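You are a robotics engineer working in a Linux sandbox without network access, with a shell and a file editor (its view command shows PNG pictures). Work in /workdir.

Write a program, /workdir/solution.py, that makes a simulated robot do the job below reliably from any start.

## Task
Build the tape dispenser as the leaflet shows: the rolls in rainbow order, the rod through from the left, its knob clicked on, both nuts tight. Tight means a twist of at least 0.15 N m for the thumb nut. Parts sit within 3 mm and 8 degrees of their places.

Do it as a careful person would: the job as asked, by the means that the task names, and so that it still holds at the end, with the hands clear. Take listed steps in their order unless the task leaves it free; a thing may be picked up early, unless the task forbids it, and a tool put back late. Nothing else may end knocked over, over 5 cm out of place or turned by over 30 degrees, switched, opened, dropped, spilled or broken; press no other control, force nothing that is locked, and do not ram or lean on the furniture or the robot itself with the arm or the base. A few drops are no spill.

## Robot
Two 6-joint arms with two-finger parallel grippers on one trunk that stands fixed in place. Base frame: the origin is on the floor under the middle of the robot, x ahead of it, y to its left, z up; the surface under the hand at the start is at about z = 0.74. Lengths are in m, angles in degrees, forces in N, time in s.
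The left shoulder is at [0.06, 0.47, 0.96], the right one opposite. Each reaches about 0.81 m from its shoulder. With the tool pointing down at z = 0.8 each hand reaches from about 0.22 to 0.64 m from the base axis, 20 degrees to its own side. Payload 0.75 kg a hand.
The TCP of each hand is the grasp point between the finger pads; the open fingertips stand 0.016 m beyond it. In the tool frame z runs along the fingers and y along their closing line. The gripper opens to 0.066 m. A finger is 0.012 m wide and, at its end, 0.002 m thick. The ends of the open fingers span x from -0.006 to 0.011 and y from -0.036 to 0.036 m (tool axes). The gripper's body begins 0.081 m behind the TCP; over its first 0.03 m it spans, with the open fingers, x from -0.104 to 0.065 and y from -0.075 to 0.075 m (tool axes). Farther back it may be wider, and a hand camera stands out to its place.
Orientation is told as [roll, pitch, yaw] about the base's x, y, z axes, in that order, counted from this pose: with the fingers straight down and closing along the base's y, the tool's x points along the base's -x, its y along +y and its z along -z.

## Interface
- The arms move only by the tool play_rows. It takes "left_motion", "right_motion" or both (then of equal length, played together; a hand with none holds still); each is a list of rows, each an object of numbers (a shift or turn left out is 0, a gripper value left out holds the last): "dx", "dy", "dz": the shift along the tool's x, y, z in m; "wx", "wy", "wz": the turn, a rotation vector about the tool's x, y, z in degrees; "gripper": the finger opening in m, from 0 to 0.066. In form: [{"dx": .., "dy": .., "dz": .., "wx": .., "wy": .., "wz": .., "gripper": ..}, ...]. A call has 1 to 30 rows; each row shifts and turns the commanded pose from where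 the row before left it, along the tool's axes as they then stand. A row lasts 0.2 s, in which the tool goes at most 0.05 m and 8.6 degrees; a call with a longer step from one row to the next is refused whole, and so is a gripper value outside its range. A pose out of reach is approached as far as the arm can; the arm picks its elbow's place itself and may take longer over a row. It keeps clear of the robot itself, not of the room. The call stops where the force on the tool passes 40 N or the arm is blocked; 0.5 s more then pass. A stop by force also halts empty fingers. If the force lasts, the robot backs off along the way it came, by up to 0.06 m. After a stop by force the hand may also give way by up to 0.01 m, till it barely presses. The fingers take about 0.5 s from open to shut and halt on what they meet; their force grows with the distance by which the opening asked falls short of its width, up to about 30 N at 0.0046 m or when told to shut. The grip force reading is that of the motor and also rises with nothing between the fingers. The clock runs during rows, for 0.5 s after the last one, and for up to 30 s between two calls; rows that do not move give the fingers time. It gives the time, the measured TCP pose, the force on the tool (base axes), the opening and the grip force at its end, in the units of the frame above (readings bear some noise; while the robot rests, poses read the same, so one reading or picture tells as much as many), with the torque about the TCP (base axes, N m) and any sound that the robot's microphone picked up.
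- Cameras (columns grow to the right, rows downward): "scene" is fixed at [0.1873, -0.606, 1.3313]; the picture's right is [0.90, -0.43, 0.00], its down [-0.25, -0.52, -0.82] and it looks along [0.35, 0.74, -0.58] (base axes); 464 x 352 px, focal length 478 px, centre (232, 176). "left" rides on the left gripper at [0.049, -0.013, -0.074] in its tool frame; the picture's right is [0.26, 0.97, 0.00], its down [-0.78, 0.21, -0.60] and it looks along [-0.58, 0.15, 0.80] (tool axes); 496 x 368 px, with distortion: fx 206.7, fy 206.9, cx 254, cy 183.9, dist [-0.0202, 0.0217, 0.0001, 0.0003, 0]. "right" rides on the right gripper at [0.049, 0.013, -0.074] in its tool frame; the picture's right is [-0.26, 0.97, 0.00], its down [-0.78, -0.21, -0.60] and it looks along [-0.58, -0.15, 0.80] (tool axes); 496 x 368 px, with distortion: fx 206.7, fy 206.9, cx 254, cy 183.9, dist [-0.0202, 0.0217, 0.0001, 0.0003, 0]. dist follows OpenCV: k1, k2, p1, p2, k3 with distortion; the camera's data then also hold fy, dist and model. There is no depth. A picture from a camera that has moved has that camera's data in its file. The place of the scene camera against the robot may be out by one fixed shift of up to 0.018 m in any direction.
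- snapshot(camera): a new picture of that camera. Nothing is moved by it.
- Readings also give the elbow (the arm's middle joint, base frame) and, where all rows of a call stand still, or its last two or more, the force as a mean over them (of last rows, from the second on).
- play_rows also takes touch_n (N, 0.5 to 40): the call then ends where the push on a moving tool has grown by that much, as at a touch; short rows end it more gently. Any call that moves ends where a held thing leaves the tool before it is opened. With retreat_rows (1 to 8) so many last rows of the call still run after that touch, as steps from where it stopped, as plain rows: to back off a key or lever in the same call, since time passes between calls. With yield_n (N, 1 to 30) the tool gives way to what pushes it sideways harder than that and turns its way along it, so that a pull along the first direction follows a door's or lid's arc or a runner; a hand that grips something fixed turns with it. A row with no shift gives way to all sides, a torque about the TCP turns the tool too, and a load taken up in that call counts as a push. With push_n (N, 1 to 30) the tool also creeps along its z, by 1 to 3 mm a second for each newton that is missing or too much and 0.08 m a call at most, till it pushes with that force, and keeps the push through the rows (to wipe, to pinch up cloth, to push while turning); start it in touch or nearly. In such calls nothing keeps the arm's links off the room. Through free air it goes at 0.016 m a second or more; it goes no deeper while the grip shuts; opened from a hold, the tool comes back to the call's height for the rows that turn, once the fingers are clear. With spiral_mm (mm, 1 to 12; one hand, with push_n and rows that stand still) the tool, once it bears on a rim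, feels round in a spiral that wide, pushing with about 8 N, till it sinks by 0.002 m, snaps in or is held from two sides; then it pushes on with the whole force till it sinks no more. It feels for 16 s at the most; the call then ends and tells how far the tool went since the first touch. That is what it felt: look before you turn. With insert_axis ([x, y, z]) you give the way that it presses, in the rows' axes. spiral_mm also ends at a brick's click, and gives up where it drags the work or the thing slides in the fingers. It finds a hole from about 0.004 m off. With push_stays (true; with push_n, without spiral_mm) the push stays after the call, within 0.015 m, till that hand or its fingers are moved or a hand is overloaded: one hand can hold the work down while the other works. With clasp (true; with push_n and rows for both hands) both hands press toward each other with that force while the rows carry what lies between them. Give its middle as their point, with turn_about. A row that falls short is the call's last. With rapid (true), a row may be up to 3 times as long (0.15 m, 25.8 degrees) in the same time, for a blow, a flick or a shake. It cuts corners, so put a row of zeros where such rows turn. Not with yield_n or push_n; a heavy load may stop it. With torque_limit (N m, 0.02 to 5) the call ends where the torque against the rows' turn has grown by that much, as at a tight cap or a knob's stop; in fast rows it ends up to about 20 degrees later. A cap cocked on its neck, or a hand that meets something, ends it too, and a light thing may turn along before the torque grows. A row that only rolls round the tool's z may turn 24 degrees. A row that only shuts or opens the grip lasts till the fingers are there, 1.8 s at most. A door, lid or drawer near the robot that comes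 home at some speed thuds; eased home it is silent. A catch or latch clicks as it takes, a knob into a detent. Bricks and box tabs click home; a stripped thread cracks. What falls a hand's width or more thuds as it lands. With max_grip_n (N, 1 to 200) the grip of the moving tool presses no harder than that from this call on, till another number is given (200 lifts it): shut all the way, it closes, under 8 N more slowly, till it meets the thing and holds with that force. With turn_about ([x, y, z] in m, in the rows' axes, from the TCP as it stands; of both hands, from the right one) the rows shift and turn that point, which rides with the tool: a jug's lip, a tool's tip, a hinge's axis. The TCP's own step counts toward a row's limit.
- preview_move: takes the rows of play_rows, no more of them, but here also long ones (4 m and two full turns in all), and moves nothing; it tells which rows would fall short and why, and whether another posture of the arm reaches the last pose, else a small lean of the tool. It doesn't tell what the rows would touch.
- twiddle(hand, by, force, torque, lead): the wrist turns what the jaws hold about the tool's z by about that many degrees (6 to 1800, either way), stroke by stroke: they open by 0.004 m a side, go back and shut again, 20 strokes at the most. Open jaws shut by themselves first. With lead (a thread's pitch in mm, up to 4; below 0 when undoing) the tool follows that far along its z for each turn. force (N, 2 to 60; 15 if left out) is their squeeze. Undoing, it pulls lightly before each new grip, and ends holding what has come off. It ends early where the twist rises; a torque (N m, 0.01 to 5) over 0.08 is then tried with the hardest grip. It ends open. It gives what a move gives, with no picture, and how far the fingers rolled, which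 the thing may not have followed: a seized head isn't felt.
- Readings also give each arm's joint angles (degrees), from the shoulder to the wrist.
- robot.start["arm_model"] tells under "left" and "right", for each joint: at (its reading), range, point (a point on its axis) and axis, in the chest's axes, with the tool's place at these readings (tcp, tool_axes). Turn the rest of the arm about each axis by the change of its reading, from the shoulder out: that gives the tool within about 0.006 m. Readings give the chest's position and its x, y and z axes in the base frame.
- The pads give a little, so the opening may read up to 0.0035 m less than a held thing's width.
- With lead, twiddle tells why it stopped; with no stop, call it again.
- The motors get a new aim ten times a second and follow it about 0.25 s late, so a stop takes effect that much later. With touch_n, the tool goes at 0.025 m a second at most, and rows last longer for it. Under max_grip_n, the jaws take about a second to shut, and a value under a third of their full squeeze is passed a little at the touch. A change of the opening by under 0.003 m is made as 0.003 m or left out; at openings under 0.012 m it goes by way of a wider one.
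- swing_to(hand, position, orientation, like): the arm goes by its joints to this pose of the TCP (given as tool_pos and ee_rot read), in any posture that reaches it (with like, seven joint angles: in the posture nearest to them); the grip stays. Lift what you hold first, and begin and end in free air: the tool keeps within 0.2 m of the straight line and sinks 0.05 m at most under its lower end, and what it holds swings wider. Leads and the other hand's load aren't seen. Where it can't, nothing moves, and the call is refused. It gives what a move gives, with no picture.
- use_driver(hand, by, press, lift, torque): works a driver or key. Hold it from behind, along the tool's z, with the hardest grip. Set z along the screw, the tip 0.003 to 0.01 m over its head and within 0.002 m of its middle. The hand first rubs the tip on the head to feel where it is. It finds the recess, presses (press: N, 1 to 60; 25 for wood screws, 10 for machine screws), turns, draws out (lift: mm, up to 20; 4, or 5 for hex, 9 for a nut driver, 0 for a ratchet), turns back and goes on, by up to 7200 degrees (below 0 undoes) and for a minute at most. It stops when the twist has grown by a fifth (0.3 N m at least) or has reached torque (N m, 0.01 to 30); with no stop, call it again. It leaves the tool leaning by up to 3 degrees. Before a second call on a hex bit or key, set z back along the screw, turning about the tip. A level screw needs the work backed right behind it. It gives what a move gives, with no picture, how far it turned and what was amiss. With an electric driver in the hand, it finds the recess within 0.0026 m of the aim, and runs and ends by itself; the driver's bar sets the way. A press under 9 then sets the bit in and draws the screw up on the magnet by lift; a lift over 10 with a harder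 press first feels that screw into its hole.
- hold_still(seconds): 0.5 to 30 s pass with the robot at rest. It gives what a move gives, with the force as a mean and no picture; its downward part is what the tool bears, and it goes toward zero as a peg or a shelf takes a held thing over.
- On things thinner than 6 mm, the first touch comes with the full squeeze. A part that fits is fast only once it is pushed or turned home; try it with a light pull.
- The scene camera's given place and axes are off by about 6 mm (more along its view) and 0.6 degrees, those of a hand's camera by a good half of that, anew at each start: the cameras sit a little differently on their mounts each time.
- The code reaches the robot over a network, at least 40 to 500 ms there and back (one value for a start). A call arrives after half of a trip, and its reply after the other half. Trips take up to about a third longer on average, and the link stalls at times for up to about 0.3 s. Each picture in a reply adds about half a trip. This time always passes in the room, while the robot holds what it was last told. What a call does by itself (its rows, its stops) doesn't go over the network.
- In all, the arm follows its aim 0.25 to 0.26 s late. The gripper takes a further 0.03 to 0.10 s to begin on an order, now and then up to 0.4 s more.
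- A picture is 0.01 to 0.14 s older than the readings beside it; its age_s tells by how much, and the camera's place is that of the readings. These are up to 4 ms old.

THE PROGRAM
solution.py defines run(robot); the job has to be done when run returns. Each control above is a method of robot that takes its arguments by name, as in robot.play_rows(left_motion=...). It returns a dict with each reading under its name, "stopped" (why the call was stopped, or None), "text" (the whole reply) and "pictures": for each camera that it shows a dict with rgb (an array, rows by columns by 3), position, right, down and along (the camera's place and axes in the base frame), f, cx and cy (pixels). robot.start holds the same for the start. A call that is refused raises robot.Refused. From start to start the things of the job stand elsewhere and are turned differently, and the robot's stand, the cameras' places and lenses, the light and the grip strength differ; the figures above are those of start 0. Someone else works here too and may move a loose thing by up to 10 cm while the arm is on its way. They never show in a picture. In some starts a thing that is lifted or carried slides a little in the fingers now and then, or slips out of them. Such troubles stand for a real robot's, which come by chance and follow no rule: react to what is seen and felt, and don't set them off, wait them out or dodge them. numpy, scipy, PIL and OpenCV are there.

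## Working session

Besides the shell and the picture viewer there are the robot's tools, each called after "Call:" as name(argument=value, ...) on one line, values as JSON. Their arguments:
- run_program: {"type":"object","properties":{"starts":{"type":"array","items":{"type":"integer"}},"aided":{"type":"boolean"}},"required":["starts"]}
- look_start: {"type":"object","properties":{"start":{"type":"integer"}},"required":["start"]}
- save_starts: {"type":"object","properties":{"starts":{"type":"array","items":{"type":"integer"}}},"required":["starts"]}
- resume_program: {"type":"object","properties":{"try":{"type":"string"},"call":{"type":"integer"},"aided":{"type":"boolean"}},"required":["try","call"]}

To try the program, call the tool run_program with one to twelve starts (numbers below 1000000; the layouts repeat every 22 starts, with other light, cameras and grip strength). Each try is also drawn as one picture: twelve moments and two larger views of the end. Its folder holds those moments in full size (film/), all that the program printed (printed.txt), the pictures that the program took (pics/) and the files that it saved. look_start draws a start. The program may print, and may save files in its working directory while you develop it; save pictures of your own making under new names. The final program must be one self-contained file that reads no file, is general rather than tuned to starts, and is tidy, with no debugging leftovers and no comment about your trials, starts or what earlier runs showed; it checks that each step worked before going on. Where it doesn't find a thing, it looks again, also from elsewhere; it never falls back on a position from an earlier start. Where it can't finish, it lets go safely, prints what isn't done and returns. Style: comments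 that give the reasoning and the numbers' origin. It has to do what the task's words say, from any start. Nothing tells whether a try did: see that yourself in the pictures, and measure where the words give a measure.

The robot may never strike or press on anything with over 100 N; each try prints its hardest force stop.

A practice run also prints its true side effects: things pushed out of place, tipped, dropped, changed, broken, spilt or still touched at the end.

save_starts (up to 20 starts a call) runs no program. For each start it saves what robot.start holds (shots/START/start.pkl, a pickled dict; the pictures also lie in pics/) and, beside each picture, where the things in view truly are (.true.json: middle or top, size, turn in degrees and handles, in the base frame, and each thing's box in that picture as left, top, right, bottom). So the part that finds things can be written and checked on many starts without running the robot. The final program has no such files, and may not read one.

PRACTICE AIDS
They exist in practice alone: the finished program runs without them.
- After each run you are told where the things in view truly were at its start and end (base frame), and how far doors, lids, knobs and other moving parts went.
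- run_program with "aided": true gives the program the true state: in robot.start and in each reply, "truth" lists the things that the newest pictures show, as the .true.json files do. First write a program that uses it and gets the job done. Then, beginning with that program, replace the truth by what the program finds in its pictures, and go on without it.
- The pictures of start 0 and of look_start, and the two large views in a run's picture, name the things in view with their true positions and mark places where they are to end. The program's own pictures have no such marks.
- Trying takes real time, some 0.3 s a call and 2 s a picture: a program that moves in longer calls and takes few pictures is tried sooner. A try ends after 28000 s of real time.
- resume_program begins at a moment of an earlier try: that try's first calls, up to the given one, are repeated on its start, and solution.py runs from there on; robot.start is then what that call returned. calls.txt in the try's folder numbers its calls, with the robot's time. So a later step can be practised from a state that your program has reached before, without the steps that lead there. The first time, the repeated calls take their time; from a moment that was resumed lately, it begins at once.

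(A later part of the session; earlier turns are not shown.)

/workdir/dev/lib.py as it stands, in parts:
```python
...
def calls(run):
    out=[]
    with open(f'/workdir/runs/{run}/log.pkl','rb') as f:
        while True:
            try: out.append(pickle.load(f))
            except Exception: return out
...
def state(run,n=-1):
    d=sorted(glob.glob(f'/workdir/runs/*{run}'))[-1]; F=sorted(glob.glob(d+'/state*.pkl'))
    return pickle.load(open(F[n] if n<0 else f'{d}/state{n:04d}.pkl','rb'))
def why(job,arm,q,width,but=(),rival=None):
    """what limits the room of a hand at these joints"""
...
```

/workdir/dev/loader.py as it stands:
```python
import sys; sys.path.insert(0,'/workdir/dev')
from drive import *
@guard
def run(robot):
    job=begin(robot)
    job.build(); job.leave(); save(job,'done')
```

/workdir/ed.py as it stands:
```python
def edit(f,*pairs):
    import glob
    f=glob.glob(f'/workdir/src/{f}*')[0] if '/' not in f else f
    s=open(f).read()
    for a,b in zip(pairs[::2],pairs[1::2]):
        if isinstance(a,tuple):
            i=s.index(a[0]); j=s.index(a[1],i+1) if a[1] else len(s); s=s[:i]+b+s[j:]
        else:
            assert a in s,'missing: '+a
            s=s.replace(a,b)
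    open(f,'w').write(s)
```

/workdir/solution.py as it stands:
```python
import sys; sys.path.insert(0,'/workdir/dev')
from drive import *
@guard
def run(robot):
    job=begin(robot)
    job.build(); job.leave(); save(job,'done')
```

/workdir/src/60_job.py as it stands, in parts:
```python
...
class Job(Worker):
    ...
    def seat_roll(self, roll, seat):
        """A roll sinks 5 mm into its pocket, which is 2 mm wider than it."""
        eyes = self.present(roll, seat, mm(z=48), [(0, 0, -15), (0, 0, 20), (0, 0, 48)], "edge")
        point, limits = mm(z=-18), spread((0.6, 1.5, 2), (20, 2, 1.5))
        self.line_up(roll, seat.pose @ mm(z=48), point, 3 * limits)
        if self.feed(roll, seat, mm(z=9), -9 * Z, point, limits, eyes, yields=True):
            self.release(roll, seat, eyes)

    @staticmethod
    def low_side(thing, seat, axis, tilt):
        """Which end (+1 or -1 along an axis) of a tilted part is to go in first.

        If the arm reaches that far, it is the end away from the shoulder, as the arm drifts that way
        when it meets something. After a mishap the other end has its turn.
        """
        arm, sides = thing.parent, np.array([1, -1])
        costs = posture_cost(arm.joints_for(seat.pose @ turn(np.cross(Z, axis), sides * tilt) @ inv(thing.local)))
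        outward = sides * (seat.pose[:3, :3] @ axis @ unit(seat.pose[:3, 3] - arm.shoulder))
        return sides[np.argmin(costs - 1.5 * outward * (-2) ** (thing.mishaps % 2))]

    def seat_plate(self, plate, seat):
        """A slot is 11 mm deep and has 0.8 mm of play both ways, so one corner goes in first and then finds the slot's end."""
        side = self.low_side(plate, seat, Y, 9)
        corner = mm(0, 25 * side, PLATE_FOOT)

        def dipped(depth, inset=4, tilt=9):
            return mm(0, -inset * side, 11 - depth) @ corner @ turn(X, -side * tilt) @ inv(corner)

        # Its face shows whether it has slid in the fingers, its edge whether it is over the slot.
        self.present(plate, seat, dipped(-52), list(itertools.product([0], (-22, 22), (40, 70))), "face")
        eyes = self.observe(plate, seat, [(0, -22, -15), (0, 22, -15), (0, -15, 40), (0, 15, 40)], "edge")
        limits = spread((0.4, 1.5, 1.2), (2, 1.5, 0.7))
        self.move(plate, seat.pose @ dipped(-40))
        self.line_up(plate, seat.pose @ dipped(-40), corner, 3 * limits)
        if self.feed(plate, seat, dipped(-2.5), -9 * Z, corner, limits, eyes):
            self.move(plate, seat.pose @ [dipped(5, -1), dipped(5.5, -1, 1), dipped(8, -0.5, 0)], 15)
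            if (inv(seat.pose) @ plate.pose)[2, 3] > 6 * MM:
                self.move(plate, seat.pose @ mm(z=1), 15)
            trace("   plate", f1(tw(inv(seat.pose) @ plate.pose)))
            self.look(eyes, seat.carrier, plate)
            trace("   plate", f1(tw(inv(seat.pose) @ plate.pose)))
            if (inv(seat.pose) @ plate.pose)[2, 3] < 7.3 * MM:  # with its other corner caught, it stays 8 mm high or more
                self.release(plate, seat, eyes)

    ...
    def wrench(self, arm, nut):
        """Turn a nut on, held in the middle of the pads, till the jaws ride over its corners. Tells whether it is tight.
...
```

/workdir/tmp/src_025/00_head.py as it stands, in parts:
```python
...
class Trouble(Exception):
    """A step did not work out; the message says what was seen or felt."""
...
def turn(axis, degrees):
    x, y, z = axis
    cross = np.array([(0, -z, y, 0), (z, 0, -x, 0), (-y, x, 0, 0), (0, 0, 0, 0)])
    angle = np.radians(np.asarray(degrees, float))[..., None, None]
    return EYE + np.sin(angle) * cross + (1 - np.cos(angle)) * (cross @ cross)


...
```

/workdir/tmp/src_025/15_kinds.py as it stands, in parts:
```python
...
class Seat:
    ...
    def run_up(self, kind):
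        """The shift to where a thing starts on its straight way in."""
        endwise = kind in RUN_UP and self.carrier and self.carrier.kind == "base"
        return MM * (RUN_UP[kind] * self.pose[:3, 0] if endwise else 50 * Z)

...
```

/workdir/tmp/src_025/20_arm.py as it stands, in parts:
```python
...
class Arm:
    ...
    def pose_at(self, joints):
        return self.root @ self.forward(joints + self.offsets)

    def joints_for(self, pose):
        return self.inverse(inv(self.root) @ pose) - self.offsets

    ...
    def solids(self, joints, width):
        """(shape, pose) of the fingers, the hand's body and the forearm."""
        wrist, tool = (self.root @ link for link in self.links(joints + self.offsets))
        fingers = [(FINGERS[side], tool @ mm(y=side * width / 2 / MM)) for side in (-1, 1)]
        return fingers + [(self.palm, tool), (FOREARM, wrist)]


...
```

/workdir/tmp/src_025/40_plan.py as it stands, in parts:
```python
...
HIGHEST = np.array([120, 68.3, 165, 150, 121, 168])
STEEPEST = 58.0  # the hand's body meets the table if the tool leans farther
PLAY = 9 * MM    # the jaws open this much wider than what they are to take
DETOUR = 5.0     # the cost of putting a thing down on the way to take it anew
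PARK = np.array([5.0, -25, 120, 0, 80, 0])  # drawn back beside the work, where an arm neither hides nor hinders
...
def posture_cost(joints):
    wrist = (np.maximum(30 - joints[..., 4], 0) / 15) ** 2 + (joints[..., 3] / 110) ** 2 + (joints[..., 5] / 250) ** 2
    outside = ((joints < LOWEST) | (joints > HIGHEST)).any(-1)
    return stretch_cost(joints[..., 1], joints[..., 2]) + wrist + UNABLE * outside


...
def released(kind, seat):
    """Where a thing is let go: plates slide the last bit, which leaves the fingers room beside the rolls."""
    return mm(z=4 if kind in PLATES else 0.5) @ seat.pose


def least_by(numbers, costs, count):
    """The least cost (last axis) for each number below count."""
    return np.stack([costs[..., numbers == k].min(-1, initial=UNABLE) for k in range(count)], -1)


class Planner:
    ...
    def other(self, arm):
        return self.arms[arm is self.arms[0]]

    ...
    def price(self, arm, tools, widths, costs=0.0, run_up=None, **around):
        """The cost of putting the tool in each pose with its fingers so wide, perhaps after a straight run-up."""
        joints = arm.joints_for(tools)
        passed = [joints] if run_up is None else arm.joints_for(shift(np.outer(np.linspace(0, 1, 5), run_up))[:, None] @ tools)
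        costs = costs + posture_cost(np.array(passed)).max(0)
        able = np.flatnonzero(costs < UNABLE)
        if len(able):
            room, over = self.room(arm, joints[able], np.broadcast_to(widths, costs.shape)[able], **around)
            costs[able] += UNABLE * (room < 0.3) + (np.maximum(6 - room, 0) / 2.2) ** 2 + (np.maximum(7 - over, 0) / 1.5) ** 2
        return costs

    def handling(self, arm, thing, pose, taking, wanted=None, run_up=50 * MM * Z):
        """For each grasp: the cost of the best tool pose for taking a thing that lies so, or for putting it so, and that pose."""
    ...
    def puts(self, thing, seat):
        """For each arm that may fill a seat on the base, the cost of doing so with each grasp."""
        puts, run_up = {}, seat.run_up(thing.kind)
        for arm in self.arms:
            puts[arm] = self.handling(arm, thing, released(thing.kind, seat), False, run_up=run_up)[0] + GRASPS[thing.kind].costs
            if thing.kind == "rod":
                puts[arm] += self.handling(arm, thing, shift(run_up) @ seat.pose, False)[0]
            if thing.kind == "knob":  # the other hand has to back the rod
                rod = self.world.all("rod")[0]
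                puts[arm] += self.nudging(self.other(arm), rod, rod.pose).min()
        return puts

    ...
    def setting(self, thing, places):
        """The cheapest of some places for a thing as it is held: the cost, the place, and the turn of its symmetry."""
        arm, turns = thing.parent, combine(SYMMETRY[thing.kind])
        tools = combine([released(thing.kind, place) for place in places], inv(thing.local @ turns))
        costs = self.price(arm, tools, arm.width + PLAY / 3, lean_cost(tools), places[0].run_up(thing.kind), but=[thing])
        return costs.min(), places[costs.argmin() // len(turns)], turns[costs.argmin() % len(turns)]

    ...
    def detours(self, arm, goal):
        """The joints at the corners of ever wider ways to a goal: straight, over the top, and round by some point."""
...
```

```bash
cd /workdir && python - <<'E'
from ed import edit
edit('40','''            room, over = self.room(arm, joints[able], np.broadcast_to(widths, costs.shape)[able], **around)
''','''            ends = [joints] if run_up is None or run_up[2] > 10 * MM else passed[::4]  # higher up there is more room anyway
            room, over = np.min([self.room(arm, end[able], np.broadcast_to(widths, costs.shape)[able], **around) for end in ends], 0)
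''','''            puts[arm] = self.handling(arm, thing, released(thing.kind, seat), False, run_up=run_up)[0] + GRASPS[thing.kind].costs
''','''            puts[arm] = self.handling(arm, thing, released(thing.kind, seat), False, run_up=run_up)[0]
            if thing.kind in PLATES:  # it goes in tilted one way or the other
                tilted = [self.handling(arm, thing, pose, False, puts[arm] < UNABLE)[0] for pose in entering(seat, Y, PLATE_TILT)]
                puts[arm] = np.maximum(puts[arm], np.min(tilted, 0))
            puts[arm] += GRASPS[thing.kind].costs
''','''def least_by(''','''def entering(seat, axis, tilt):
    """Where a tilted thing is as its first end enters the seat: the end along an axis, or the other."""
    return seat.pose @ mm(z=8) @ turn(np.cross(Z, axis), (tilt, -tilt))


def least_by(''','''DETOUR = 5.0 ''','''PLATE_TILT = 9.0  # this keeps a plate's second corner clear while the first finds the slot
DETOUR = 5.0 ''')
edit('60','''    @staticmethod
    def low_side(thing, seat, axis, tilt):''','''    def low_side(self, thing, seat, axis, tilt):''',
'''        If the arm reaches that far, it is the end away from the shoulder, as the arm drifts that way
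        when it meets something. After a mishap the other end has its turn.
''','''        If the arm has the reach and the room, it is the end away from the shoulder, as the arm drifts that
        way when it meets something. After a mishap the other end has its turn.
''',
'''        costs = posture_cost(arm.joints_for(seat.pose @ turn(np.cross(Z, axis), sides * tilt) @ inv(thing.local)))
''','''        held = thing.local @ self.planner.setting(thing, [seat])[2]
        costs = self.planner.price(arm, entering(seat, axis, tilt) @ inv(held), arm.width)
        if costs.min() >= UNABLE:
            raise Trouble(f"the {thing.name} cannot be tilted as it is held")
''','self.low_side(plate, seat, Y, 9)','self.low_side(plate, seat, Y, PLATE_TILT)','inset=4, tilt=9)','inset=4, tilt=PLATE_TILT)')
E
sed -i 's/^STEEPEST = 58.0  #/STEEPEST = 58.0   #/; s/^PLAY = 9 \* MM    #/PLAY = 9 * MM     #/; s/^DETOUR = 5.0     #/DETOUR = 5.0      #/' src/40_plan.py; sed -n 5,12p src/40_plan.py
(./dry > tmp/dry.out 2>&1 &) ; ./ov 025 | cut -c1-400; R=025 W=150 ./q 57 555 580 | tail -8; echo;  R=025 W=150 ./p 70 365 380 | tail -8; echo; R=025 W=150 ./p 71 1250 1260 | tail -8
```

```text
LOWEST = np.array([-60, -70, 38, -150, 10, -168])
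HIGHEST = np.array([120, 68.3, 165, 150, 121, 168])
STEEPEST = 58.0   # the hand's body meets the table if the tool leans farther
PLAY = 9 * MM     # the jaws open this much wider than what they are to take
PLATE_TILT = 9.0  # this keeps a plate's second corner clear while the first finds the slot
DETOUR = 5.0      # the cost of putting a thing down on the way to take it anew
PARK = np.array([5.0, -25, 120, 0, 80, 0])  # drawn back beside the work, where an arm neither hides nor hinders
# The cost of a sight line, from its x and y in a seat's axes.
44: #591 knob does not go home; #961 nut is not tight yet; #1178 nut is not tight yet; #1292 done t=2514
55: #612 knob does not go home; #867 nut is not tight yet; #1083 nut is not tight yet; #1213 done t=2330
57: #302 divider has left the fingers; #571 right hand finds no clear way; #1227 done t=2468
65: #439 divider does not go home; #556 divider does not go home; #692 divider does not go home; #820 divider does not go home; #890 jaws did not close on the divider as they should; #1370 jaws did not close on the bar as they should; #1791 done t=3465
66: #145 red roll has left the fingers; #711 jaws did not close on the nut as they should; #890 no hand can take the nut; #935 no hand can take the nut; #979 no hand can take the nut; #1023 no hand can take the nut; #1067 no hand can take the nut; #1111 no hand can take the nut; 
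67: #74 jaws did not close on the green roll as they sho; #1110 done t=2102
68: #1059 done t=2064
70: #375 divider cannot be put in place as it is held; #761 jaws did not close on the nut as they should; #1143 done t=2402
71: #389 divider has left the fingers; #452 jaws did not close on the divider as they should; #511 divider had to be laid out anew; #1258 base NS; #1303 done t=2547
72: #357 divider does not go home; #1088 done t=2240
73: #1050 done t=2123
74: #454 end plate does not go home; #568 rod NS; #772 knob does not go home; #807 knob does not go home; #866 knob does not go home; #969 knob does not go home; #1006 knob does not go home; #1070 knob does not go home; 
#555 gone [-0.7 -1.1 -8.4] [2.2 -3.2 5.5]
#556 plate [-0.6 0.4 2.8 -0.3 0.1 -0.0]
#558 plate [-0.2 0.4 2.9 -0.5 -0.2 0.1]
#563 rests divider [-0.2 -0.1 -0.1 -0.1 0.0 0.1]
#563 fetch end plate left 1.2 lean 20 to base [80.5 24.0 33.0]
#569 grip end plate [1.0 0.5 -0.3 0.1 0.1 0.2] width 7.8 of 9
Looking again: the right hand finds no clear way
#571 == STATE trouble t=1136 cpu=114 mem=240

#367 see lr base 0.88/851 d0.4,0.0 | divider 0.99/67 d0.3,0.1 | blue ro 0.85/26 d0.1,0.2 | green r 0.91/56 d0.3,1.0
#367 rests divider [0.0 -0.1 0.3 0.1 0.1 0.0]
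#367 == STATE t=756 cpu=73 mem=229
#367 fetch divider left 9.1 lean 50 to base [-52.0 24.0 33.0]
#369 see l plate r 0.98/232 d0.4,0.0 | divider 1.00/24 d0.4,0.6
#374 grip divider [-0.9 -0.6 -0.8 0.1 -0.0 0.2] width 2.9 of 4
Looking again: the divider cannot be put in place as it is held
#375 == STATE trouble t=776 cpu=75 mem=229

#1251 twist 6 q6 -26 [0.28, 0.23, 0.28] [5.2 -10.2 13.7]
#1252 twist 6 q6 -32 [0.26, 0.2, 0.2] [2.0 -5.0 15.0]
#1253 twist 6 q6 -39 [0.24, -0.04, 0.03] [1.3 -3.2 14.4]
#1254 wrench [ 0.24 0.22 0.14 -0.03] 23.1 [-2.1 -1.4 0.8]
#1258 LOW base 0.54/231 [0.5 -2.6 0.0 -0.0 -0.0 -1.8]
#1258 LOW base 0.54/0 [0.5 -2.6 0.0 -0.0 -0.0 -1.8]
Looking again: the base is not seen where it was expected
#1258 == STATE trouble t=2459 cpu=202 mem=319
```

```bash
cd /workdir && sleep 420; cat dry; cat tmp/dry.out; cut -c1-170 tmp/o1.txt tmp/o2.txt | tail -40
```

```text
#!/bin/bash
export OMP_NUM_THREADS=1 OPENBLAS_NUM_THREADS=1
python tmp/fake.py 0 1 2 3 4 5 6 7 8 9 10 > tmp/o1.txt 2>&1 & python tmp/fake.py 11 12 13 14 15 16 17 18 19 20 21 > tmp/o2.txt 2>&1; wait; cat tmp/o1.txt tmp/o2.txt | sed 's/ The dispenser is built./;/' | cut -c1-150 | tr '\n' ' '
0 539 calls 24s; 1 546 calls 37s; 2 546 calls 27s; 3 543 calls 32s; 4 599 calls 31s; 5 596 calls 29s; 6 544 calls 37s; 7 546 calls 36s; 8 Looking again: a nut is nowhere to be seen Looking again: a nut is nowhere to be seen Looking again: a nut is nowhere to be seen 9 510 calls 38s; 10 567 calls 48s; 11 564 calls 42s; 12 499 calls 25s; 13 Looking again: the right hand finds no clear way 554 calls 26s; 14 540 calls 35s; 15 553 calls 32s; 16 552 calls 36s; 17 582 calls 39s; 18 562 calls 42s; 19 596 calls 34s; 20 547 calls 36s; 21 558 calls 44s; 0 539 calls 24s The dispenser is built.
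1 546 calls 37s The dispenser is built.
2 546 calls 27s The dispenser is built.
3 543 calls 32s The dispenser is built.
4 599 calls 31s The dispenser is built.
5 596 calls 29s The dispenser is built.
6 544 calls 37s The dispenser is built.
7 546 calls 36s The dispenser is built.
8 Looking again: a nut is nowhere to be seen
Looking again: a nut is nowhere to be seen
Looking again: a nut is nowhere to be seen
9 510 calls 38s The dispenser is built.
10 567 calls 48s The dispenser is built.
11 564 calls 42s The dispenser is built.
12 499 calls 25s The dispenser is built.
13 Looking again: the right hand finds no clear way
554 calls 26s The dispenser is built.
14 540 calls 35s The dispenser is built.
15 553 calls 32s The dispenser is built.
16 552 calls 36s The dispenser is built.
17 582 calls 39s The dispenser is built.
18 562 calls 42s The dispenser is built.
19 596 calls 34s The dispenser is built.
20 547 calls 36s The dispenser is built.
21 558 calls 44s The dispenser is built.
```

```bash
cd /workdir && python - <<'E'
import sys; sys.path.insert(0,'dev')
from lib import *
J=state('025_start57',571); L=calls('025_start57'); a,b=J.arms
for n in range(562,580): print(n,L[n]['name'],list(L[n]['k'])[:1],end='; ')
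print()
print(why(J,a,a.joints,a.width)); print(why(J,b,b.joints,b.width)); print(why(J,b,PARK,b.width))
P=J.planner; rival=a.solids(a.joints,a.width)
for k,stops in enumerate(P.detours(b,b.pose_at(PARK))):
    path=np.vstack([np.linspace(x,y,int(np.abs((y-x)/(1,1,1,3,3,5)).max())+2) for x,y in zip(stops,stops[1:])])
    room=P.room(b,path,b.width,rival=rival,loaded=True).min(0)
    if k<8: print(k,len(path),'%.1f %.1f'%(room[0],room.min()),room.argmin(),why(J,b,path[room.argmin()],b.width))
E
V=1 python tmp/fake.py 13 2>&1 | grep -B6 -A3 "Looking" | cut -c1-130
```

```text
562 snapshot ['camera']; 563 snapshot ['camera']; 564 play_rows ['left_motion']; 565 snapshot ['camera']; 566 play_rows ['left_motion']; 567 play_rows ['left_motion']; 568 play_rows ['left_motion']; 569 play_rows ['left_motion']; 570 play_rows ['left_motion']; 571 play_rows ['left_motion']; 572 play_rows ['right_motion']; 573 play_rows ['right_motion']; 574 play_rows ['left_motion']; 575 play_rows ['right_motion']; 576 snapshot ['camera']; 577 snapshot ['camera']; 578 play_rows ['right_motion']; 579 snapshot ['camera']; 
[65.9 49.1 48.0 -12.3 78.7 73.1] rival 8.9
[91.3 23.3 104.2 -67.6 48.6 -164.1] rival 8.9
[5.0 -25.0 120.0 0.0 80.0 0.0] 
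0 92 10.0 -10.2 10 [83.4 18.9 105.6 -61.3 51.5 -149.0] rival -10.2
1 92 10.0 -10.2 10 [83.4 18.9 105.6 -61.3 51.5 -149.0] rival -10.2
2 92 10.0 -10.2 10 [83.4 18.9 105.6 -61.3 51.5 -149.0] rival -10.2
3 94 10.0 -10.4 21 [74.5 12.3 106.5 -52.6 55.7 -134.8] rival -10.4
4 99 10.0 -11.3 19 [81.4 11.1 101.2 -52.1 57.7 -148.7] rival -11.3
5 163 10.0 -15.9 81 [78.5 5.9 93.1 -44.5 66.6 142.9] rival -15.9
6 112 10.0 -12.9 22 [80.0 3.6 94.3 -42.3 59.9 -103.9] rival -12.9
7 122 10.0 -10.6 32 [62.6 17.1 97.8 -59.1 50.9 -115.0] rival -10.6
      gone [0.1 -0.8 -7.7] [0.0 0.0 0.0]
   plate [0.1 0.3 1.4 -0.0 0.2 0.1]
   plate [0.1 0.3 1.4 -0.0 0.2 0.1]
   rests divider [0.0 -0.0 0.0 0.0 0.0 0.0]
fetch end plate left 0.8 lean 20 to base [80.5 24.0 33.0]
   grip end plate [-0.1 0.2 0.1 -0.2 -0.1 -0.1] width 8.3 of 9
Looking again: the right hand finds no clear way
   feed 0 aim [0.0 0.0 0.0] start [0.1 0.2 -0.7]
      gone [1.0 0.4 -10.1] [0.0 0.0 0.0]
   plate [0.7 0.2 3.7 0.0 -0.2 0.2]
```

```bash
cd /workdir && python - <<'E'
from ed import edit
edit('60','''        height = (inv(seat.pose) @ nut.pose)[2, 3] / MM
''','''        height, tight = (inv(seat.pose) @ nut.pose)[2, 3] / MM, False
''','nut.fast = self.wrench(arm, nut) or','tight = self.wrench(arm, nut) or','nut.fast = nut.fast and (inv','nut.fast = tight and (inv')
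E
python tmp/fake.py 4 | tail -2; rm -rf tmp/src_026; cp -r src tmp/src_026; cp dev/loader.py solution.py; cat tmp/limit; df -h . | tail -1
```

```text
4 599 calls 44s The dispenser is built.
8
/dev/vda        252G   20G   62G  24% /
```

Call:
run_program(starts=[74,65,52,75,77,78,80,82,83,84,85,86], aided=true)

```text
start 74: the program ran to its end; ended at 2774 s after 1260 calls; force stops 1, the hardest at 40 N; side effects: none; picture: runs/026_start74/film.png
truly, at the start (base frame, m): dispenser base middle [0.452, -0.238, 0.767], turned -104.0 degrees; end plate middle [0.311, 0.064, 0.776], turned -99.0 degrees; end plate middle [0.283, -0.12, 0.776], turned -99.0 degrees; divider middle [0.306, 0.034, 0.772], turned -99.0 degrees; divider middle [0.302, 0.003, 0.772], turned -99.0 degrees; divider middle [0.297, -0.028, 0.772], turned -99.0 degrees; divider middle [0.292, -0.058, 0.772], turned -99.0 degrees; divider middle [0.287, -0.089, 0.772], turned -99.0 degrees; spotted tape roll middle [0.437, 0.01, 0.769], turned -84.0 degrees; spotted tape roll middle [0.395, 0.185, 0.747], turned -118.0 degrees; spotted tape roll middle [0.444, -0.057, 0.769], turned -84.0 degrees; spotted tape roll middle [0.602, 0.144, 0.747], turned 122.0 degrees; spotted tape roll middle [0.44, -0.023, 0.769], turned -84.0 degrees; spotted tape roll middle [0.468, 0.066, 0.761], turned 11.0 degrees; dispenser rod middle [0.612, -0.013, 0.762], turned 180.0 degrees; tear bar middle [0.588, -0.287, 0.757], turned -86.0 degrees
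truly, at the end (base frame, m): dispenser base middle [0.37, -0.258, 0.767], turned -71.0 degrees; end plate middle [0.367, -0.174, 0.776], turned -71.0 degrees; end plate middle [0.42, -0.327, 0.776], turned -71.0 degrees; divider middle [0.393, -0.25, 0.772], turned 109.0 degrees; divider middle [0.411, -0.299, 0.772], turned -71.0 degrees; divider middle [0.402, -0.275, 0.772], turned -71.0 degrees; divider middle [0.376, -0.201, 0.772], turned -71.0 degrees; divider middle [0.385, -0.226, 0.772], turned -70.0 degrees; spotted tape roll middle [0.372, -0.19, 0.771], turned -71.0 degrees; spotted tape roll middle [0.38, -0.214, 0.771], turned -71.0 degrees; spotted tape roll middle [0.389, -0.238, 0.771], turned -71.0 degrees; spotted tape roll middle [0.398, -0.263, 0.771], turned 109.0 degrees; spotted tape roll middle [0.406, -0.287, 0.771], turned -71.0 degrees; spotted tape roll middle [0.415, -0.312, 0.771], turned -71.0 degrees; dispenser rod middle [0.392, -0.246, 0.772], turned -160.0 degrees; tear bar middle [0.331, -0.272, 0.774], turned -70.0 degrees

start 65: the program ran to its end; ended at 2533 s after 1231 calls; force stops 0; side effects: none; picture: runs/026_start65/film.png
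truly, at the start (base frame, m): dispenser base middle [0.407, -0.13, 0.767], turned 118.0 degrees; end plate middle [0.312, 0.201, 0.776], turned -69.0 degrees; end plate middle [0.377, 0.026, 0.776], turned -69.0 degrees; divider middle [0.322, 0.172, 0.772], turned -69.0 degrees; divider middle [0.333, 0.143, 0.772], turned -69.0 degrees; divider middle [0.344, 0.113, 0.772], turned -69.0 degrees; divider middle [0.355, 0.084, 0.772], turned -69.0 degrees; divider middle [0.366, 0.055, 0.772], turned -69.0 degrees; spotted tape roll middle [0.502, 0.139, 0.769], turned -89.0 degrees; spotted tape roll middle [0.297, 0.282, 0.747], turned 21.0 degrees; spotted tape roll middle [0.503, 0.071, 0.769], turned -89.0 degrees; spotted tape roll middle [0.364, 0.293, 0.747], turned 68.0 degrees; spotted tape roll middle [0.502, 0.105, 0.769], turned -89.0 degrees; spotted tape roll middle [0.502, 0.173, 0.769], turned -89.0 degrees; dispenser rod middle [0.641, 0.148, 0.762], turned 174.0 degrees; tear bar middle [0.566, -0.087, 0.746], turned 72.0 degrees
truly, at the end (base frame, m): dispenser base middle [0.299, -0.149, 0.767], turned -99.0 degrees; end plate middle [0.336, -0.073, 0.776], turned 81.0 degrees; end plate middle [0.31, -0.232, 0.776], turned -99.0 degrees; divider middle [0.331, -0.101, 0.772], turned 81.0 degrees; divider middle [0.327, -0.127, 0.772], turned 81.0 degrees; divider middle [0.323, -0.153, 0.772], turned -99.0 degrees; divider middle [0.314, -0.204, 0.772], turned 81.0 degrees; divider middle [0.319, -0.178, 0.772], turned 81.0 degrees; spotted tape roll middle [0.329, -0.114, 0.771], turned -99.0 degrees; spotted tape roll middle [0.325, -0.14, 0.771], turned -99.0 degrees; spotted tape roll middle [0.321, -0.165, 0.771], turned -99.0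 degrees; spotted tape roll middle [0.316, -0.192, 0.771], turned -99.0 degrees; spotted tape roll middle [0.312, -0.218, 0.771], turned -99.0 degrees; dispenser rod middle [0.323, -0.149, 0.772], turned 171.0 degrees; tear bar middle [0.258, -0.142, 0.774], turned -100.0 degrees; rod knob middle [0.308, -0.248, 0.772], turned -9.0 degrees

start 52: the program ran to its end; ended at 2697 s after 1312 calls; force stops 2, the hardest at 40 N; side effects: none; picture: runs/026_start52/film.png
truly, at the start (base frame, m): dispenser base middle [0.452, -0.238, 0.767], turned -104.0 degrees; end plate middle [0.311, 0.064, 0.776], turned -99.0 degrees; end plate middle [0.283, -0.12, 0.776], turned -99.0 degrees; divider middle [0.306, 0.034, 0.772], turned -99.0 degrees; divider middle [0.302, 0.003, 0.772], turned -99.0 degrees; divider middle [0.297, -0.028, 0.772], turned -99.0 degrees; divider middle [0.292, -0.058, 0.772], turned -99.0 degrees; divider middle [0.287, -0.089, 0.772], turned -99.0 degrees; spotted tape roll middle [0.437, 0.01, 0.769], turned -84.0 degrees; spotted tape roll middle [0.395, 0.185, 0.747], turned -118.0 degrees; spotted tape roll middle [0.444, -0.057, 0.769], turned -84.0 degrees; spotted tape roll middle [0.602, 0.144, 0.747], turned 122.0 degrees; spotted tape roll middle [0.44, -0.023, 0.769], turned -84.0 degrees; spotted tape roll middle [0.468, 0.066, 0.761], turned 11.0 degrees; dispenser rod middle [0.612, -0.013, 0.762], turned 180.0 degrees; tear bar middle [0.588, -0.287, 0.757], turned -86.0 degrees
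truly, at the end (base frame, m): dispenser base middle [0.377, -0.256, 0.767], turned -66.0 degrees; end plate middle [0.367, -0.172, 0.776], turned 114.0 degrees; end plate middle [0.432, -0.32, 0.776], turned -66.0 degrees; divider middle [0.399, -0.246, 0.772], turned 114.0 degrees; divider middle [0.389, -0.222, 0.772], turned -66.0 degrees; divider middle [0.378, -0.199, 0.772], turned -66.0 degrees; divider middle [0.42, -0.294, 0.772], turned -66.0 degrees; divider middle [0.41, -0.27, 0.772], turned -66.0 degrees; spotted tape roll middle [0.372, -0.187, 0.771], turned -66.0 degrees; spotted tape roll middle [0.383, -0.211, 0.771], turned -66.0 degrees; spotted tape roll middle [0.394, -0.234, 0.771], turned -66.0 degrees; spotted tape roll middle [0.404, -0.258, 0.771], turned 114.0 degrees; spotted tape roll middle [0.415, -0.281, 0.771], turned -66.0 degrees; spotted tape roll middle [0.425, -0.305, 0.771], turned -66.0 degrees; dispenser rod middle [0.397, -0.241, 0.772], turned -156.0 degrees; tear bar middle [0.338, -0.274, 0.774], turned -66.0 degrees

start 75: the program ran to its end; ended at 2304 s after 1176 calls; force stops 0; side effects: none; picture: runs/026_start75/film.png
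truly, at the start (base frame, m): dispenser base middle [0.46, -0.131, 0.767], turned -107.0 degrees; end plate middle [0.397, 0.215, 0.776], turned -129.0 degrees; end plate middle [0.279, 0.071, 0.776], turned -129.0 degrees; divider middle [0.377, 0.191, 0.772], turned -129.0 degrees; divider middle [0.357, 0.167, 0.772], turned -129.0 degrees; divider middle [0.338, 0.143, 0.772], turned -129.0 degrees; divider middle [0.318, 0.119, 0.772], turned -129.0 degrees; divider middle [0.298, 0.095, 0.772], turned -129.0 degrees; spotted tape roll middle [0.51, 0.14, 0.769], turned -90.0 degrees; spotted tape roll middle [0.413, 0.306, 0.747], turned -70.0 degrees; spotted tape roll middle [0.51, 0.072, 0.769], turned -90.0 degrees; spotted tape roll middle [0.51, 0.208, 0.769], turned -90.0 degrees; spotted tape roll middle [0.51, 0.106, 0.769], turned -90.0 degrees; spotted tape roll middle [0.51, 0.174, 0.769], turned -90.0 degrees; dispenser rod middle [0.628, 0.14, 0.762], turned 175.0 degrees; tear bar middle [0.582, 0.145, 0.762], turned -95.0 degrees
truly, at the end (base frame, m): dispenser base middle [0.33, -0.02, 0.767], turned -113.0 degrees; end plate middle [0.383, 0.045, 0.776], turned -113.0 degrees; end plate middle [0.321, -0.104, 0.776], turned -113.0 degrees; divider middle [0.332, -0.077, 0.772], turned 67.0 degrees; divider middle [0.342, -0.054, 0.772], turned 67.0 degrees; divider middle [0.372, 0.018, 0.772], turned -113.0 degrees; divider middle [0.362, -0.006, 0.772], turned -113.0 degrees; divider middle [0.352, -0.029, 0.772], turned 67.0 degrees; spotted tape roll middle [0.377, 0.03, 0.771], turned -113.0 degrees; spotted tape roll middle [0.367, 0.006, 0.771], turned -113.0 degrees; spotted tape roll middle [0.357, -0.018, 0.771], turned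 -113.0 degrees; spotted tape roll middle [0.347, -0.042, 0.771], turned -113.0 degrees; spotted tape roll middle [0.337, -0.065, 0.771], turned -113.0 degrees; spotted tape roll middle [0.327, -0.088, 0.771], turned -113.0 degrees; dispenser rod middle [0.355, -0.025, 0.772], turned 157.0 degrees; tear bar middle [0.291, -0.003, 0.774], turned -113.0 degrees

start 77: the program ran to its end; ended at 2614 s after 1097 calls; force stops 0; side effects: none; picture: runs/026_start77/film.png
truly, at the start (base frame, m): dispenser base middle [0.422, -0.265, 0.767], turned -70.0 degrees; end plate middle [0.428, 0.121, 0.776], turned -94.0 degrees; end plate middle [0.416, -0.065, 0.776], turned -94.0 degrees; divider middle [0.426, 0.09, 0.772], turned -94.0 degrees; divider middle [0.424, 0.059, 0.772], turned -94.0 degrees; divider middle [0.422, 0.028, 0.772], turned -94.0 degrees; divider middle [0.42, -0.003, 0.772], turned -94.0 degrees; divider middle [0.418, -0.034, 0.772], turned -94.0 degrees; spotted tape roll middle [0.519, -0.015, 0.769], turned -93.0 degrees; spotted tape roll middle [0.637, 0.136, 0.747], turned -170.0 degrees; spotted tape roll middle [0.515, -0.083, 0.769], turned -93.0 degrees; spotted tape roll middle [0.523, 0.053, 0.769], turned -93.0 degrees; spotted tape roll middle [0.517, -0.049, 0.769], turned -93.0 degrees; spotted tape roll middle [0.521, 0.019, 0.769], turned -93.0 degrees; dispenser rod middle [0.638, -0.104, 0.762], turned -177.0 degrees; tear bar middle [0.592, -0.105, 0.762], turned -87.0 degrees
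truly, at the end (base frame, m): dispenser base middle [0.29, 0.012, 0.767], turned -96.0 degrees; end plate middle [0.322, 0.09, 0.776], turned -95.0 degrees; end plate middle [0.306, -0.071, 0.776], turned -96.0 degrees; divider middle [0.316, 0.035, 0.772], turned -96.0 degrees; divider middle [0.314, 0.009, 0.772], turned -96.0 degrees; divider middle [0.312, -0.016, 0.772], turned -96.0 degrees; divider middle [0.319, 0.061, 0.772], turned 84.0 degrees; divider middle [0.309, -0.042, 0.772], turned -96.0 degrees; spotted tape roll middle [0.32, 0.075, 0.771], turned -96.0 degrees; spotted tape roll middle [0.318, 0.049, 0.771], turned -96.0 degrees; spotted tape roll middle [0.315, 0.023, 0.771], turned -96.0 degrees; spotted tape roll middle [0.313, -0.002, 0.771], turned -96.0 degrees; spotted tape roll middle [0.31, -0.028, 0.771], turned -96.0 degrees; spotted tape roll middle [0.308, -0.055, 0.771], turned 84.0 degrees; dispenser rod middle [0.315, 0.013, 0.772], turned 175.0 degrees; tear bar middle [0.249, 0.016, 0.774], turned -96.0 degrees

start 78: the program ran to its end; ended at 1858 s after 993 calls; force stops 0; side effects: none; picture: runs/026_start78/film.png
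truly, at the start (base frame, m): dispenser base middle [0.424, -0.165, 0.767], turned -102.0 degrees; end plate middle [0.317, 0.157, 0.776], turned -51.0 degrees; end plate middle [0.434, 0.013, 0.776], turned -51.0 degrees; divider middle [0.337, 0.133, 0.772], turned -51.0 degrees; divider middle [0.356, 0.109, 0.772], turned -51.0 degrees; divider middle [0.376, 0.085, 0.772], turned -51.0 degrees; divider middle [0.395, 0.061, 0.772], turned -51.0 degrees; divider middle [0.415, 0.037, 0.772], turned -51.0 degrees; spotted tape roll middle [0.534, 0.085, 0.769], turned -87.0 degrees; spotted tape roll middle [0.56, 0.252, 0.747], turned 47.0 degrees; spotted tape roll middle [0.538, 0.017, 0.769], turned -87.0 degrees; spotted tape roll middle [0.53, 0.153, 0.769], turned -87.0 degrees; spotted tape roll middle [0.536, 0.051, 0.769], turned -87.0 degrees; spotted tape roll middle [0.532, 0.119, 0.769], turned -87.0 degrees; dispenser rod middle [0.688, 0.104, 0.762], turned -167.0 degrees; tear bar middle [0.642, 0.094, 0.762], turned -77.0 degrees
truly, at the end (base frame, m): dispenser base middle [0.312, -0.128, 0.767], turned -85.0 degrees; end plate middle [0.328, -0.046, 0.776], turned 95.0 degrees; end plate middle [0.343, -0.206, 0.776], turned -85.0 degrees; divider middle [0.331, -0.074, 0.772], turned -85.0 degrees; divider middle [0.341, -0.177, 0.772], turned 95.0 degrees; divider middle [0.334, -0.1, 0.772], turned -85.0 degrees; divider middle [0.336, -0.125, 0.772], turned 95.0 degrees; divider middle [0.338, -0.151, 0.772], turned 95.0 degrees; spotted tape roll middle [0.33, -0.061, 0.771], turned -85.0 degrees; spotted tape roll middle [0.332, -0.088, 0.771], turned -85.0 degrees; spotted tape roll middle [0.334, -0.113, 0.771], turned -85.0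 degrees; spotted tape roll middle [0.337, -0.139, 0.771], turned -85.0 degrees; spotted tape roll middle [0.339, -0.165, 0.771], turned -85.0 degrees; spotted tape roll middle [0.341, -0.191, 0.771], turned -85.0 degrees; dispenser rod middle [0.336, -0.121, 0.772], turned -175.0 degrees; tear bar middle [0.271, -0.132, 0.774], turned -85.0 degrees

start 80: the program ran to its end; ended at 2202 s after 973 calls; force stops 0; side effects: none; picture: runs/026_start80/film.png
truly, at the start (base frame, m): dispenser base middle [0.462, -0.155, 0.767], turned 154.0 degrees; end plate middle [0.414, 0.225, 0.776], turned -110.0 degrees; end plate middle [0.351, 0.05, 0.776], turned -110.0 degrees; divider middle [0.403, 0.196, 0.772], turned -110.0 degrees; divider middle [0.393, 0.166, 0.772], turned -110.0 degrees; divider middle [0.382, 0.137, 0.772], turned -110.0 degrees; divider middle [0.372, 0.108, 0.772], turned -110.0 degrees; divider middle [0.361, 0.079, 0.772], turned -110.0 degrees; spotted tape roll middle [0.51, 0.14, 0.769], turned -90.0 degrees; spotted tape roll middle [0.476, 0.323, 0.761], turned 9.0 degrees; spotted tape roll middle [0.51, 0.072, 0.769], turned -90.0 degrees; spotted tape roll middle [0.66, 0.276, 0.747], turned 10.0 degrees; spotted tape roll middle [0.51, 0.106, 0.769], turned -90.0 degrees; spotted tape roll middle [0.51, 0.174, 0.769], turned -90.0 degrees; dispenser rod middle [0.624, 0.118, 0.762], turned -179.0 degrees; tear bar middle [0.578, 0.172, 0.761], turned 93.0 degrees
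truly, at the end (base frame, m): dispenser base middle [0.301, -0.1, 0.767], turned -107.0 degrees; end plate middle [0.348, -0.03, 0.776], turned -107.0 degrees; end plate middle [0.301, -0.184, 0.776], turned -107.0 degrees; divider middle [0.34, -0.057, 0.772], turned -107.0 degrees; divider middle [0.332, -0.082, 0.772], turned -107.0 degrees; divider middle [0.324, -0.107, 0.772], turned -107.0 degrees; divider middle [0.309, -0.157, 0.772], turned -107.0 degrees; divider middle [0.317, -0.132, 0.772], turned -107.0 degrees; spotted tape roll middle [0.343, -0.044, 0.771], turned -107.0 degrees; spotted tape roll middle [0.336, -0.069, 0.771], turned 73.0 degrees; spotted tape roll middle [0.328, -0.093, 0.771], turned -107.0 degrees; spotted tape roll middle [0.32, -0.119, 0.771], turned -107.0 degrees; spotted tape roll middle [0.312, -0.145, 0.771], turned -107.0 degrees; spotted tape roll middle [0.305, -0.169, 0.771], turned -107.0 degrees; dispenser rod middle [0.326, -0.102, 0.772], turned 163.0 degrees; tear bar middle [0.261, -0.088, 0.774], turned 73.0 degrees

start 82: the program ran to its end; ended at 2904 s after 1438 calls; force stops 0; side effects: none; picture: runs/026_start82/film.png
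truly, at the start (base frame, m): dispenser base middle [0.457, -0.164, 0.767], turned -95.0 degrees; end plate middle [0.397, 0.168, 0.776], turned -114.0 degrees; end plate middle [0.322, -0.002, 0.776], turned -114.0 degrees; divider middle [0.385, 0.14, 0.772], turned -114.0 degrees; divider middle [0.372, 0.111, 0.772], turned -114.0 degrees; divider middle [0.36, 0.083, 0.772], turned -114.0 degrees; divider middle [0.347, 0.054, 0.772], turned -114.0 degrees; divider middle [0.335, 0.026, 0.772], turned -114.0 degrees; spotted tape roll middle [0.519, 0.087, 0.769], turned -86.0 degrees; spotted tape roll middle [0.668, 0.262, 0.747], turned 177.0 degrees; spotted tape roll middle [0.524, 0.019, 0.769], turned -86.0 degrees; spotted tape roll middle [0.514, 0.155, 0.769], turned -86.0 degrees; spotted tape roll middle [0.522, 0.053, 0.769], turned -86.0 degrees; spotted tape roll middle [0.517, 0.121, 0.769], turned -86.0 degrees; dispenser rod middle [0.674, 0.097, 0.762], turned -178.0 degrees; tear bar middle [0.627, 0.096, 0.762], turned -88.0 degrees
truly, at the end (base frame, m): dispenser base middle [0.312, -0.161, 0.767], turned -97.0 degrees; end plate middle [0.345, -0.084, 0.776], turned 84.0 degrees; end plate middle [0.326, -0.244, 0.776], turned -97.0 degrees; divider middle [0.336, -0.164, 0.772], turned -97.0 degrees; divider middle [0.339, -0.138, 0.772], turned 84.0 degrees; divider middle [0.33, -0.216, 0.772], turned -97.0 degrees; divider middle [0.342, -0.112, 0.772], turned -96.0 degrees; divider middle [0.333, -0.19, 0.772], turned 83.0 degrees; spotted tape roll middle [0.341, -0.125, 0.771], turned 83.0 degrees; spotted tape roll middle [0.337, -0.151, 0.771], turned -97.0 degrees; spotted tape roll middle [0.334, -0.177, 0.771],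 turned -97.0 degrees; spotted tape roll middle [0.331, -0.203, 0.771], turned -97.0 degrees; spotted tape roll middle [0.328, -0.228, 0.771], turned -97.0 degrees; dispenser rod middle [0.337, -0.159, 0.772], turned 173.0 degrees; tear bar middle [0.271, -0.156, 0.774], turned -97.0 degrees; rod knob middle [0.325, -0.259, 0.772], turned -7.0 degrees

start 83: the program ran to its end; ended at 2161 s after 1095 calls; force stops 0; side effects: none; picture: runs/026_start83/film.png
truly, at the start (base frame, m): dispenser base middle [0.368, -0.139, 0.767], turned 163.0 degrees; end plate middle [0.413, 0.192, 0.776], turned -102.0 degrees; end plate middle [0.375, 0.01, 0.776], turned -102.0 degrees; divider middle [0.406, 0.162, 0.772], turned -102.0 degrees; divider middle [0.4, 0.131, 0.772], turned -102.0 degrees; divider middle [0.394, 0.101, 0.772], turned -102.0 degrees; divider middle [0.388, 0.07, 0.772], turned -102.0 degrees; divider middle [0.382, 0.04, 0.772], turned -102.0 degrees; spotted tape roll middle [0.529, 0.063, 0.769], turned -90.0 degrees; spotted tape roll middle [0.309, 0.269, 0.747], turned 137.0 degrees; spotted tape roll middle [0.529, -0.005, 0.769], turned -90.0 degrees; spotted tape roll middle [0.529, 0.131, 0.769], turned -90.0 degrees; spotted tape roll middle [0.529, 0.029, 0.769], turned -90.0 degrees; spotted tape roll middle [0.529, 0.097, 0.769], turned -90.0 degrees; dispenser rod middle [0.641, 0.139, 0.762], turned 177.0 degrees; tear bar middle [0.575, 0.291, 0.746], turned -176.0 degrees
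truly, at the end (base frame, m): dispenser base middle [0.248, 0.142, 0.767], turned 81.0 degrees; end plate middle [0.238, 0.225, 0.776], turned -99.0 degrees; end plate middle [0.211, 0.067, 0.776], turned -99.0 degrees; divider middle [0.216, 0.094, 0.772], turned -99.0 degrees; divider middle [0.233, 0.197, 0.772], turned -99.0 degrees; divider middle [0.229, 0.171, 0.772], turned -99.0 degrees; divider middle [0.225, 0.145, 0.772], turned -99.0 degrees; divider middle [0.22, 0.12, 0.772], turned -99.0 degrees; spotted tape roll middle [0.214, 0.082, 0.771], turned -99.0 degrees; spotted tape roll middle [0.218, 0.108, 0.771], turned -99.0 degrees; spotted tape roll middle [0.222, 0.133, 0.771], turned -99.0 degrees; spotted tape roll middle [0.226, 0.158, 0.771], turned -99.0 degrees; spotted tape roll middle [0.231, 0.184, 0.771], turned -99.0 degrees; spotted tape roll middle [0.235, 0.21, 0.771], turned -99.0 degrees; tear bar middle [0.29, 0.134, 0.774], turned 80.0 degrees; rod knob middle [0.241, 0.24, 0.772], turned -10.0 degrees

start 84: the program ran to its end; ended at 2603 s after 1370 calls; force stops 0; side effects: none; picture: runs/026_start84/film.png
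truly, at the start (base frame, m): dispenser base middle [0.416, -0.136, 0.767], turned -154.0 degrees; end plate middle [0.346, 0.253, 0.776], turned -76.0 degrees; end plate middle [0.393, 0.073, 0.776], turned -76.0 degrees; divider middle [0.354, 0.223, 0.772], turned -76.0 degrees; divider middle [0.362, 0.193, 0.772], turned -76.0 degrees; divider middle [0.37, 0.163, 0.772], turned -76.0 degrees; divider middle [0.377, 0.133, 0.772], turned -76.0 degrees; divider middle [0.385, 0.103, 0.772], turned -76.0 degrees; spotted tape roll middle [0.506, 0.119, 0.769], turned -90.0 degrees; spotted tape roll middle [0.626, 0.29, 0.747], turned 54.0 degrees; spotted tape roll middle [0.506, 0.051, 0.769], turned -90.0 degrees; spotted tape roll middle [0.519, 0.289, 0.747], turned 171.0 degrees; spotted tape roll middle [0.506, 0.085, 0.769], turned -90.0 degrees; spotted tape roll middle [0.506, 0.153, 0.769], turned -90.0 degrees; dispenser rod middle [0.635, 0.128, 0.762], turned -170.0 degrees; tear bar middle [0.588, 0.122, 0.762], turned -80.0 degrees
truly, at the end (base frame, m): dispenser base middle [0.384, -0.099, 0.767], turned -96.0 degrees; end plate middle [0.415, -0.021, 0.776], turned 84.0 degrees; end plate middle [0.4, -0.181, 0.776], turned -95.0 degrees; divider middle [0.407, -0.101, 0.772], turned 85.0 degrees; divider middle [0.412, -0.05, 0.772], turned 84.0 degrees; divider middle [0.41, -0.076, 0.772], turned -96.0 degrees; divider middle [0.402, -0.153, 0.772], turned -96.0 degrees; divider middle [0.405, -0.127, 0.772], turned -96.0 degrees; spotted tape roll middle [0.411, -0.062, 0.771], turned 84.0 degrees; spotted tape roll middle [0.409, -0.088, 0.771], turned -96.0 degrees; spotted tape roll middle [0.406, -0.115, 0.771], turned -96.0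 degrees; spotted tape roll middle [0.404, -0.14, 0.771], turned -96.0 degrees; spotted tape roll middle [0.401, -0.166, 0.771], turned -96.0 degrees; dispenser rod middle [0.408, -0.096, 0.772], turned 175.0 degrees; tear bar middle [0.341, -0.095, 0.774], turned -95.0 degrees; rod knob middle [0.398, -0.196, 0.772], turned 175.0 degrees

start 85: the program ran to its end; ended at 2047 s after 1034 calls; force stops 0; side effects: none; picture: runs/026_start85/film.png
truly, at the start (base frame, m): dispenser base middle [0.449, -0.207, 0.767], turned -64.0 degrees; end plate middle [0.415, 0.157, 0.776], turned -92.0 degrees; end plate middle [0.409, -0.029, 0.776], turned -92.0 degrees; divider middle [0.414, 0.126, 0.772], turned -92.0 degrees; divider middle [0.413, 0.095, 0.772], turned -92.0 degrees; divider middle [0.412, 0.064, 0.772], turned -92.0 degrees; divider middle [0.411, 0.033, 0.772], turned -92.0 degrees; divider middle [0.41, 0.002, 0.772], turned -92.0 degrees; spotted tape roll middle [0.508, 0.099, 0.769], turned -84.0 degrees; spotted tape roll middle [0.498, 0.201, 0.769], turned -84.0 degrees; spotted tape roll middle [0.514, 0.031, 0.769], turned -84.0 degrees; spotted tape roll middle [0.501, 0.167, 0.769], turned -84.0 degrees; spotted tape roll middle [0.511, 0.065, 0.769], turned -84.0 degrees; spotted tape roll middle [0.505, 0.133, 0.769], turned -84.0 degrees; dispenser rod middle [0.635, 0.186, 0.762], turned 178.0 degrees; tear bar middle [0.348, 0.01, 0.746], turned -90.0 degrees
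truly, at the end (base frame, m): dispenser base middle [0.234, 0.139, 0.767], turned 82.0 degrees; end plate middle [0.221, 0.222, 0.776], turned -97.0 degrees; end plate middle [0.2, 0.063, 0.776], turned -98.0 degrees; divider middle [0.204, 0.091, 0.772], turned -98.0 degrees; divider middle [0.214, 0.168, 0.772], turned -97.0 degrees; divider middle [0.218, 0.194, 0.772], turned -98.0 degrees; divider middle [0.211, 0.142, 0.772], turned 83.0 degrees; spotted tape roll middle [0.202, 0.078, 0.771], turned -98.0 degrees; spotted tape roll middle [0.205, 0.104, 0.771], turned -98.0 degrees; spotted tape roll middle [0.212, 0.156, 0.771], turned -98.0 degrees; spotted tape roll middle [0.215, 0.18, 0.771], turned -98.0 degrees; spotted tape roll middle [0.219, 0.208, 0.771], turned -98.0 degrees; tear bar middle [0.275, 0.134, 0.774], turned -98.0 degrees; rod knob middle [0.223, 0.237, 0.772], turned -8.0 degrees; thumb nut middle [0.266, 0.064, 0.787], turned -30.0 degrees; fabric stamp middle [0.292, -0.455, 0.766], turned -87.0 degrees

start 86: the program ran to its end; ended at 2951 s after 1370 calls; force stops 0; side effects: none; picture: runs/026_start86/film.png
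truly, at the start (base frame, m): dispenser base middle [0.455, -0.192, 0.767], turned 174.0 degrees; end plate middle [0.424, 0.166, 0.776], turned -92.0 degrees; end plate middle [0.417, -0.019, 0.776], turned -92.0 degrees; divider middle [0.423, 0.135, 0.772], turned -92.0 degrees; divider middle [0.421, 0.104, 0.772], turned -92.0 degrees; divider middle [0.42, 0.074, 0.772], turned -92.0 degrees; divider middle [0.419, 0.043, 0.772], turned -92.0 degrees; divider middle [0.418, 0.012, 0.772], turned -92.0 degrees; spotted tape roll middle [0.518, 0.07, 0.769], turned -91.0 degrees; spotted tape roll middle [0.458, 0.252, 0.747], turned 9.0 degrees; spotted tape roll middle [0.517, 0.002, 0.769], turned -91.0 degrees; spotted tape roll middle [0.593, 0.229, 0.747], turned 122.0 degrees; spotted tape roll middle [0.518, 0.036, 0.769], turned -91.0 degrees; spotted tape roll middle [0.518, 0.104, 0.769], turned -91.0 degrees; dispenser rod middle [0.64, 0.062, 0.762], turned 178.0 degrees; tear bar middle [0.346, 0.242, 0.746], turned -83.0 degrees
truly, at the end (base frame, m): dispenser base middle [0.274, 0.034, 0.767], turned -101.0 degrees; end plate middle [0.313, 0.109, 0.776], turned -101.0 degrees; end plate middle [0.284, -0.05, 0.776], turned -100.0 degrees; divider middle [0.294, 0.004, 0.772], turned -100.0 degrees; divider middle [0.298, 0.03, 0.772], turned -100.0 degrees; divider middle [0.308, 0.081, 0.772], turned -101.0 degrees; divider middle [0.289, -0.022, 0.772], turned -100.0 degrees; divider middle [0.303, 0.055, 0.772], turned -100.0 degrees; spotted tape roll middle [0.31, 0.094, 0.771], turned -101.0 degrees; spotted tape roll middle [0.305, 0.067, 0.771], turned -101.0 degrees; spotted tape roll middle [0.3, 0.043, 0.771], turned 79.0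 degrees; spotted tape roll middle [0.295, 0.016, 0.771], turned -101.0 degrees; spotted tape roll middle [0.291, -0.008, 0.771], turned -101.0 degrees; spotted tape roll middle [0.286, -0.034, 0.771], turned -101.0 degrees; dispenser rod middle [0.3, 0.034, 0.772], turned 169.0 degrees; tear bar middle [0.233, 0.043, 0.774], turned -101.0 degrees
```

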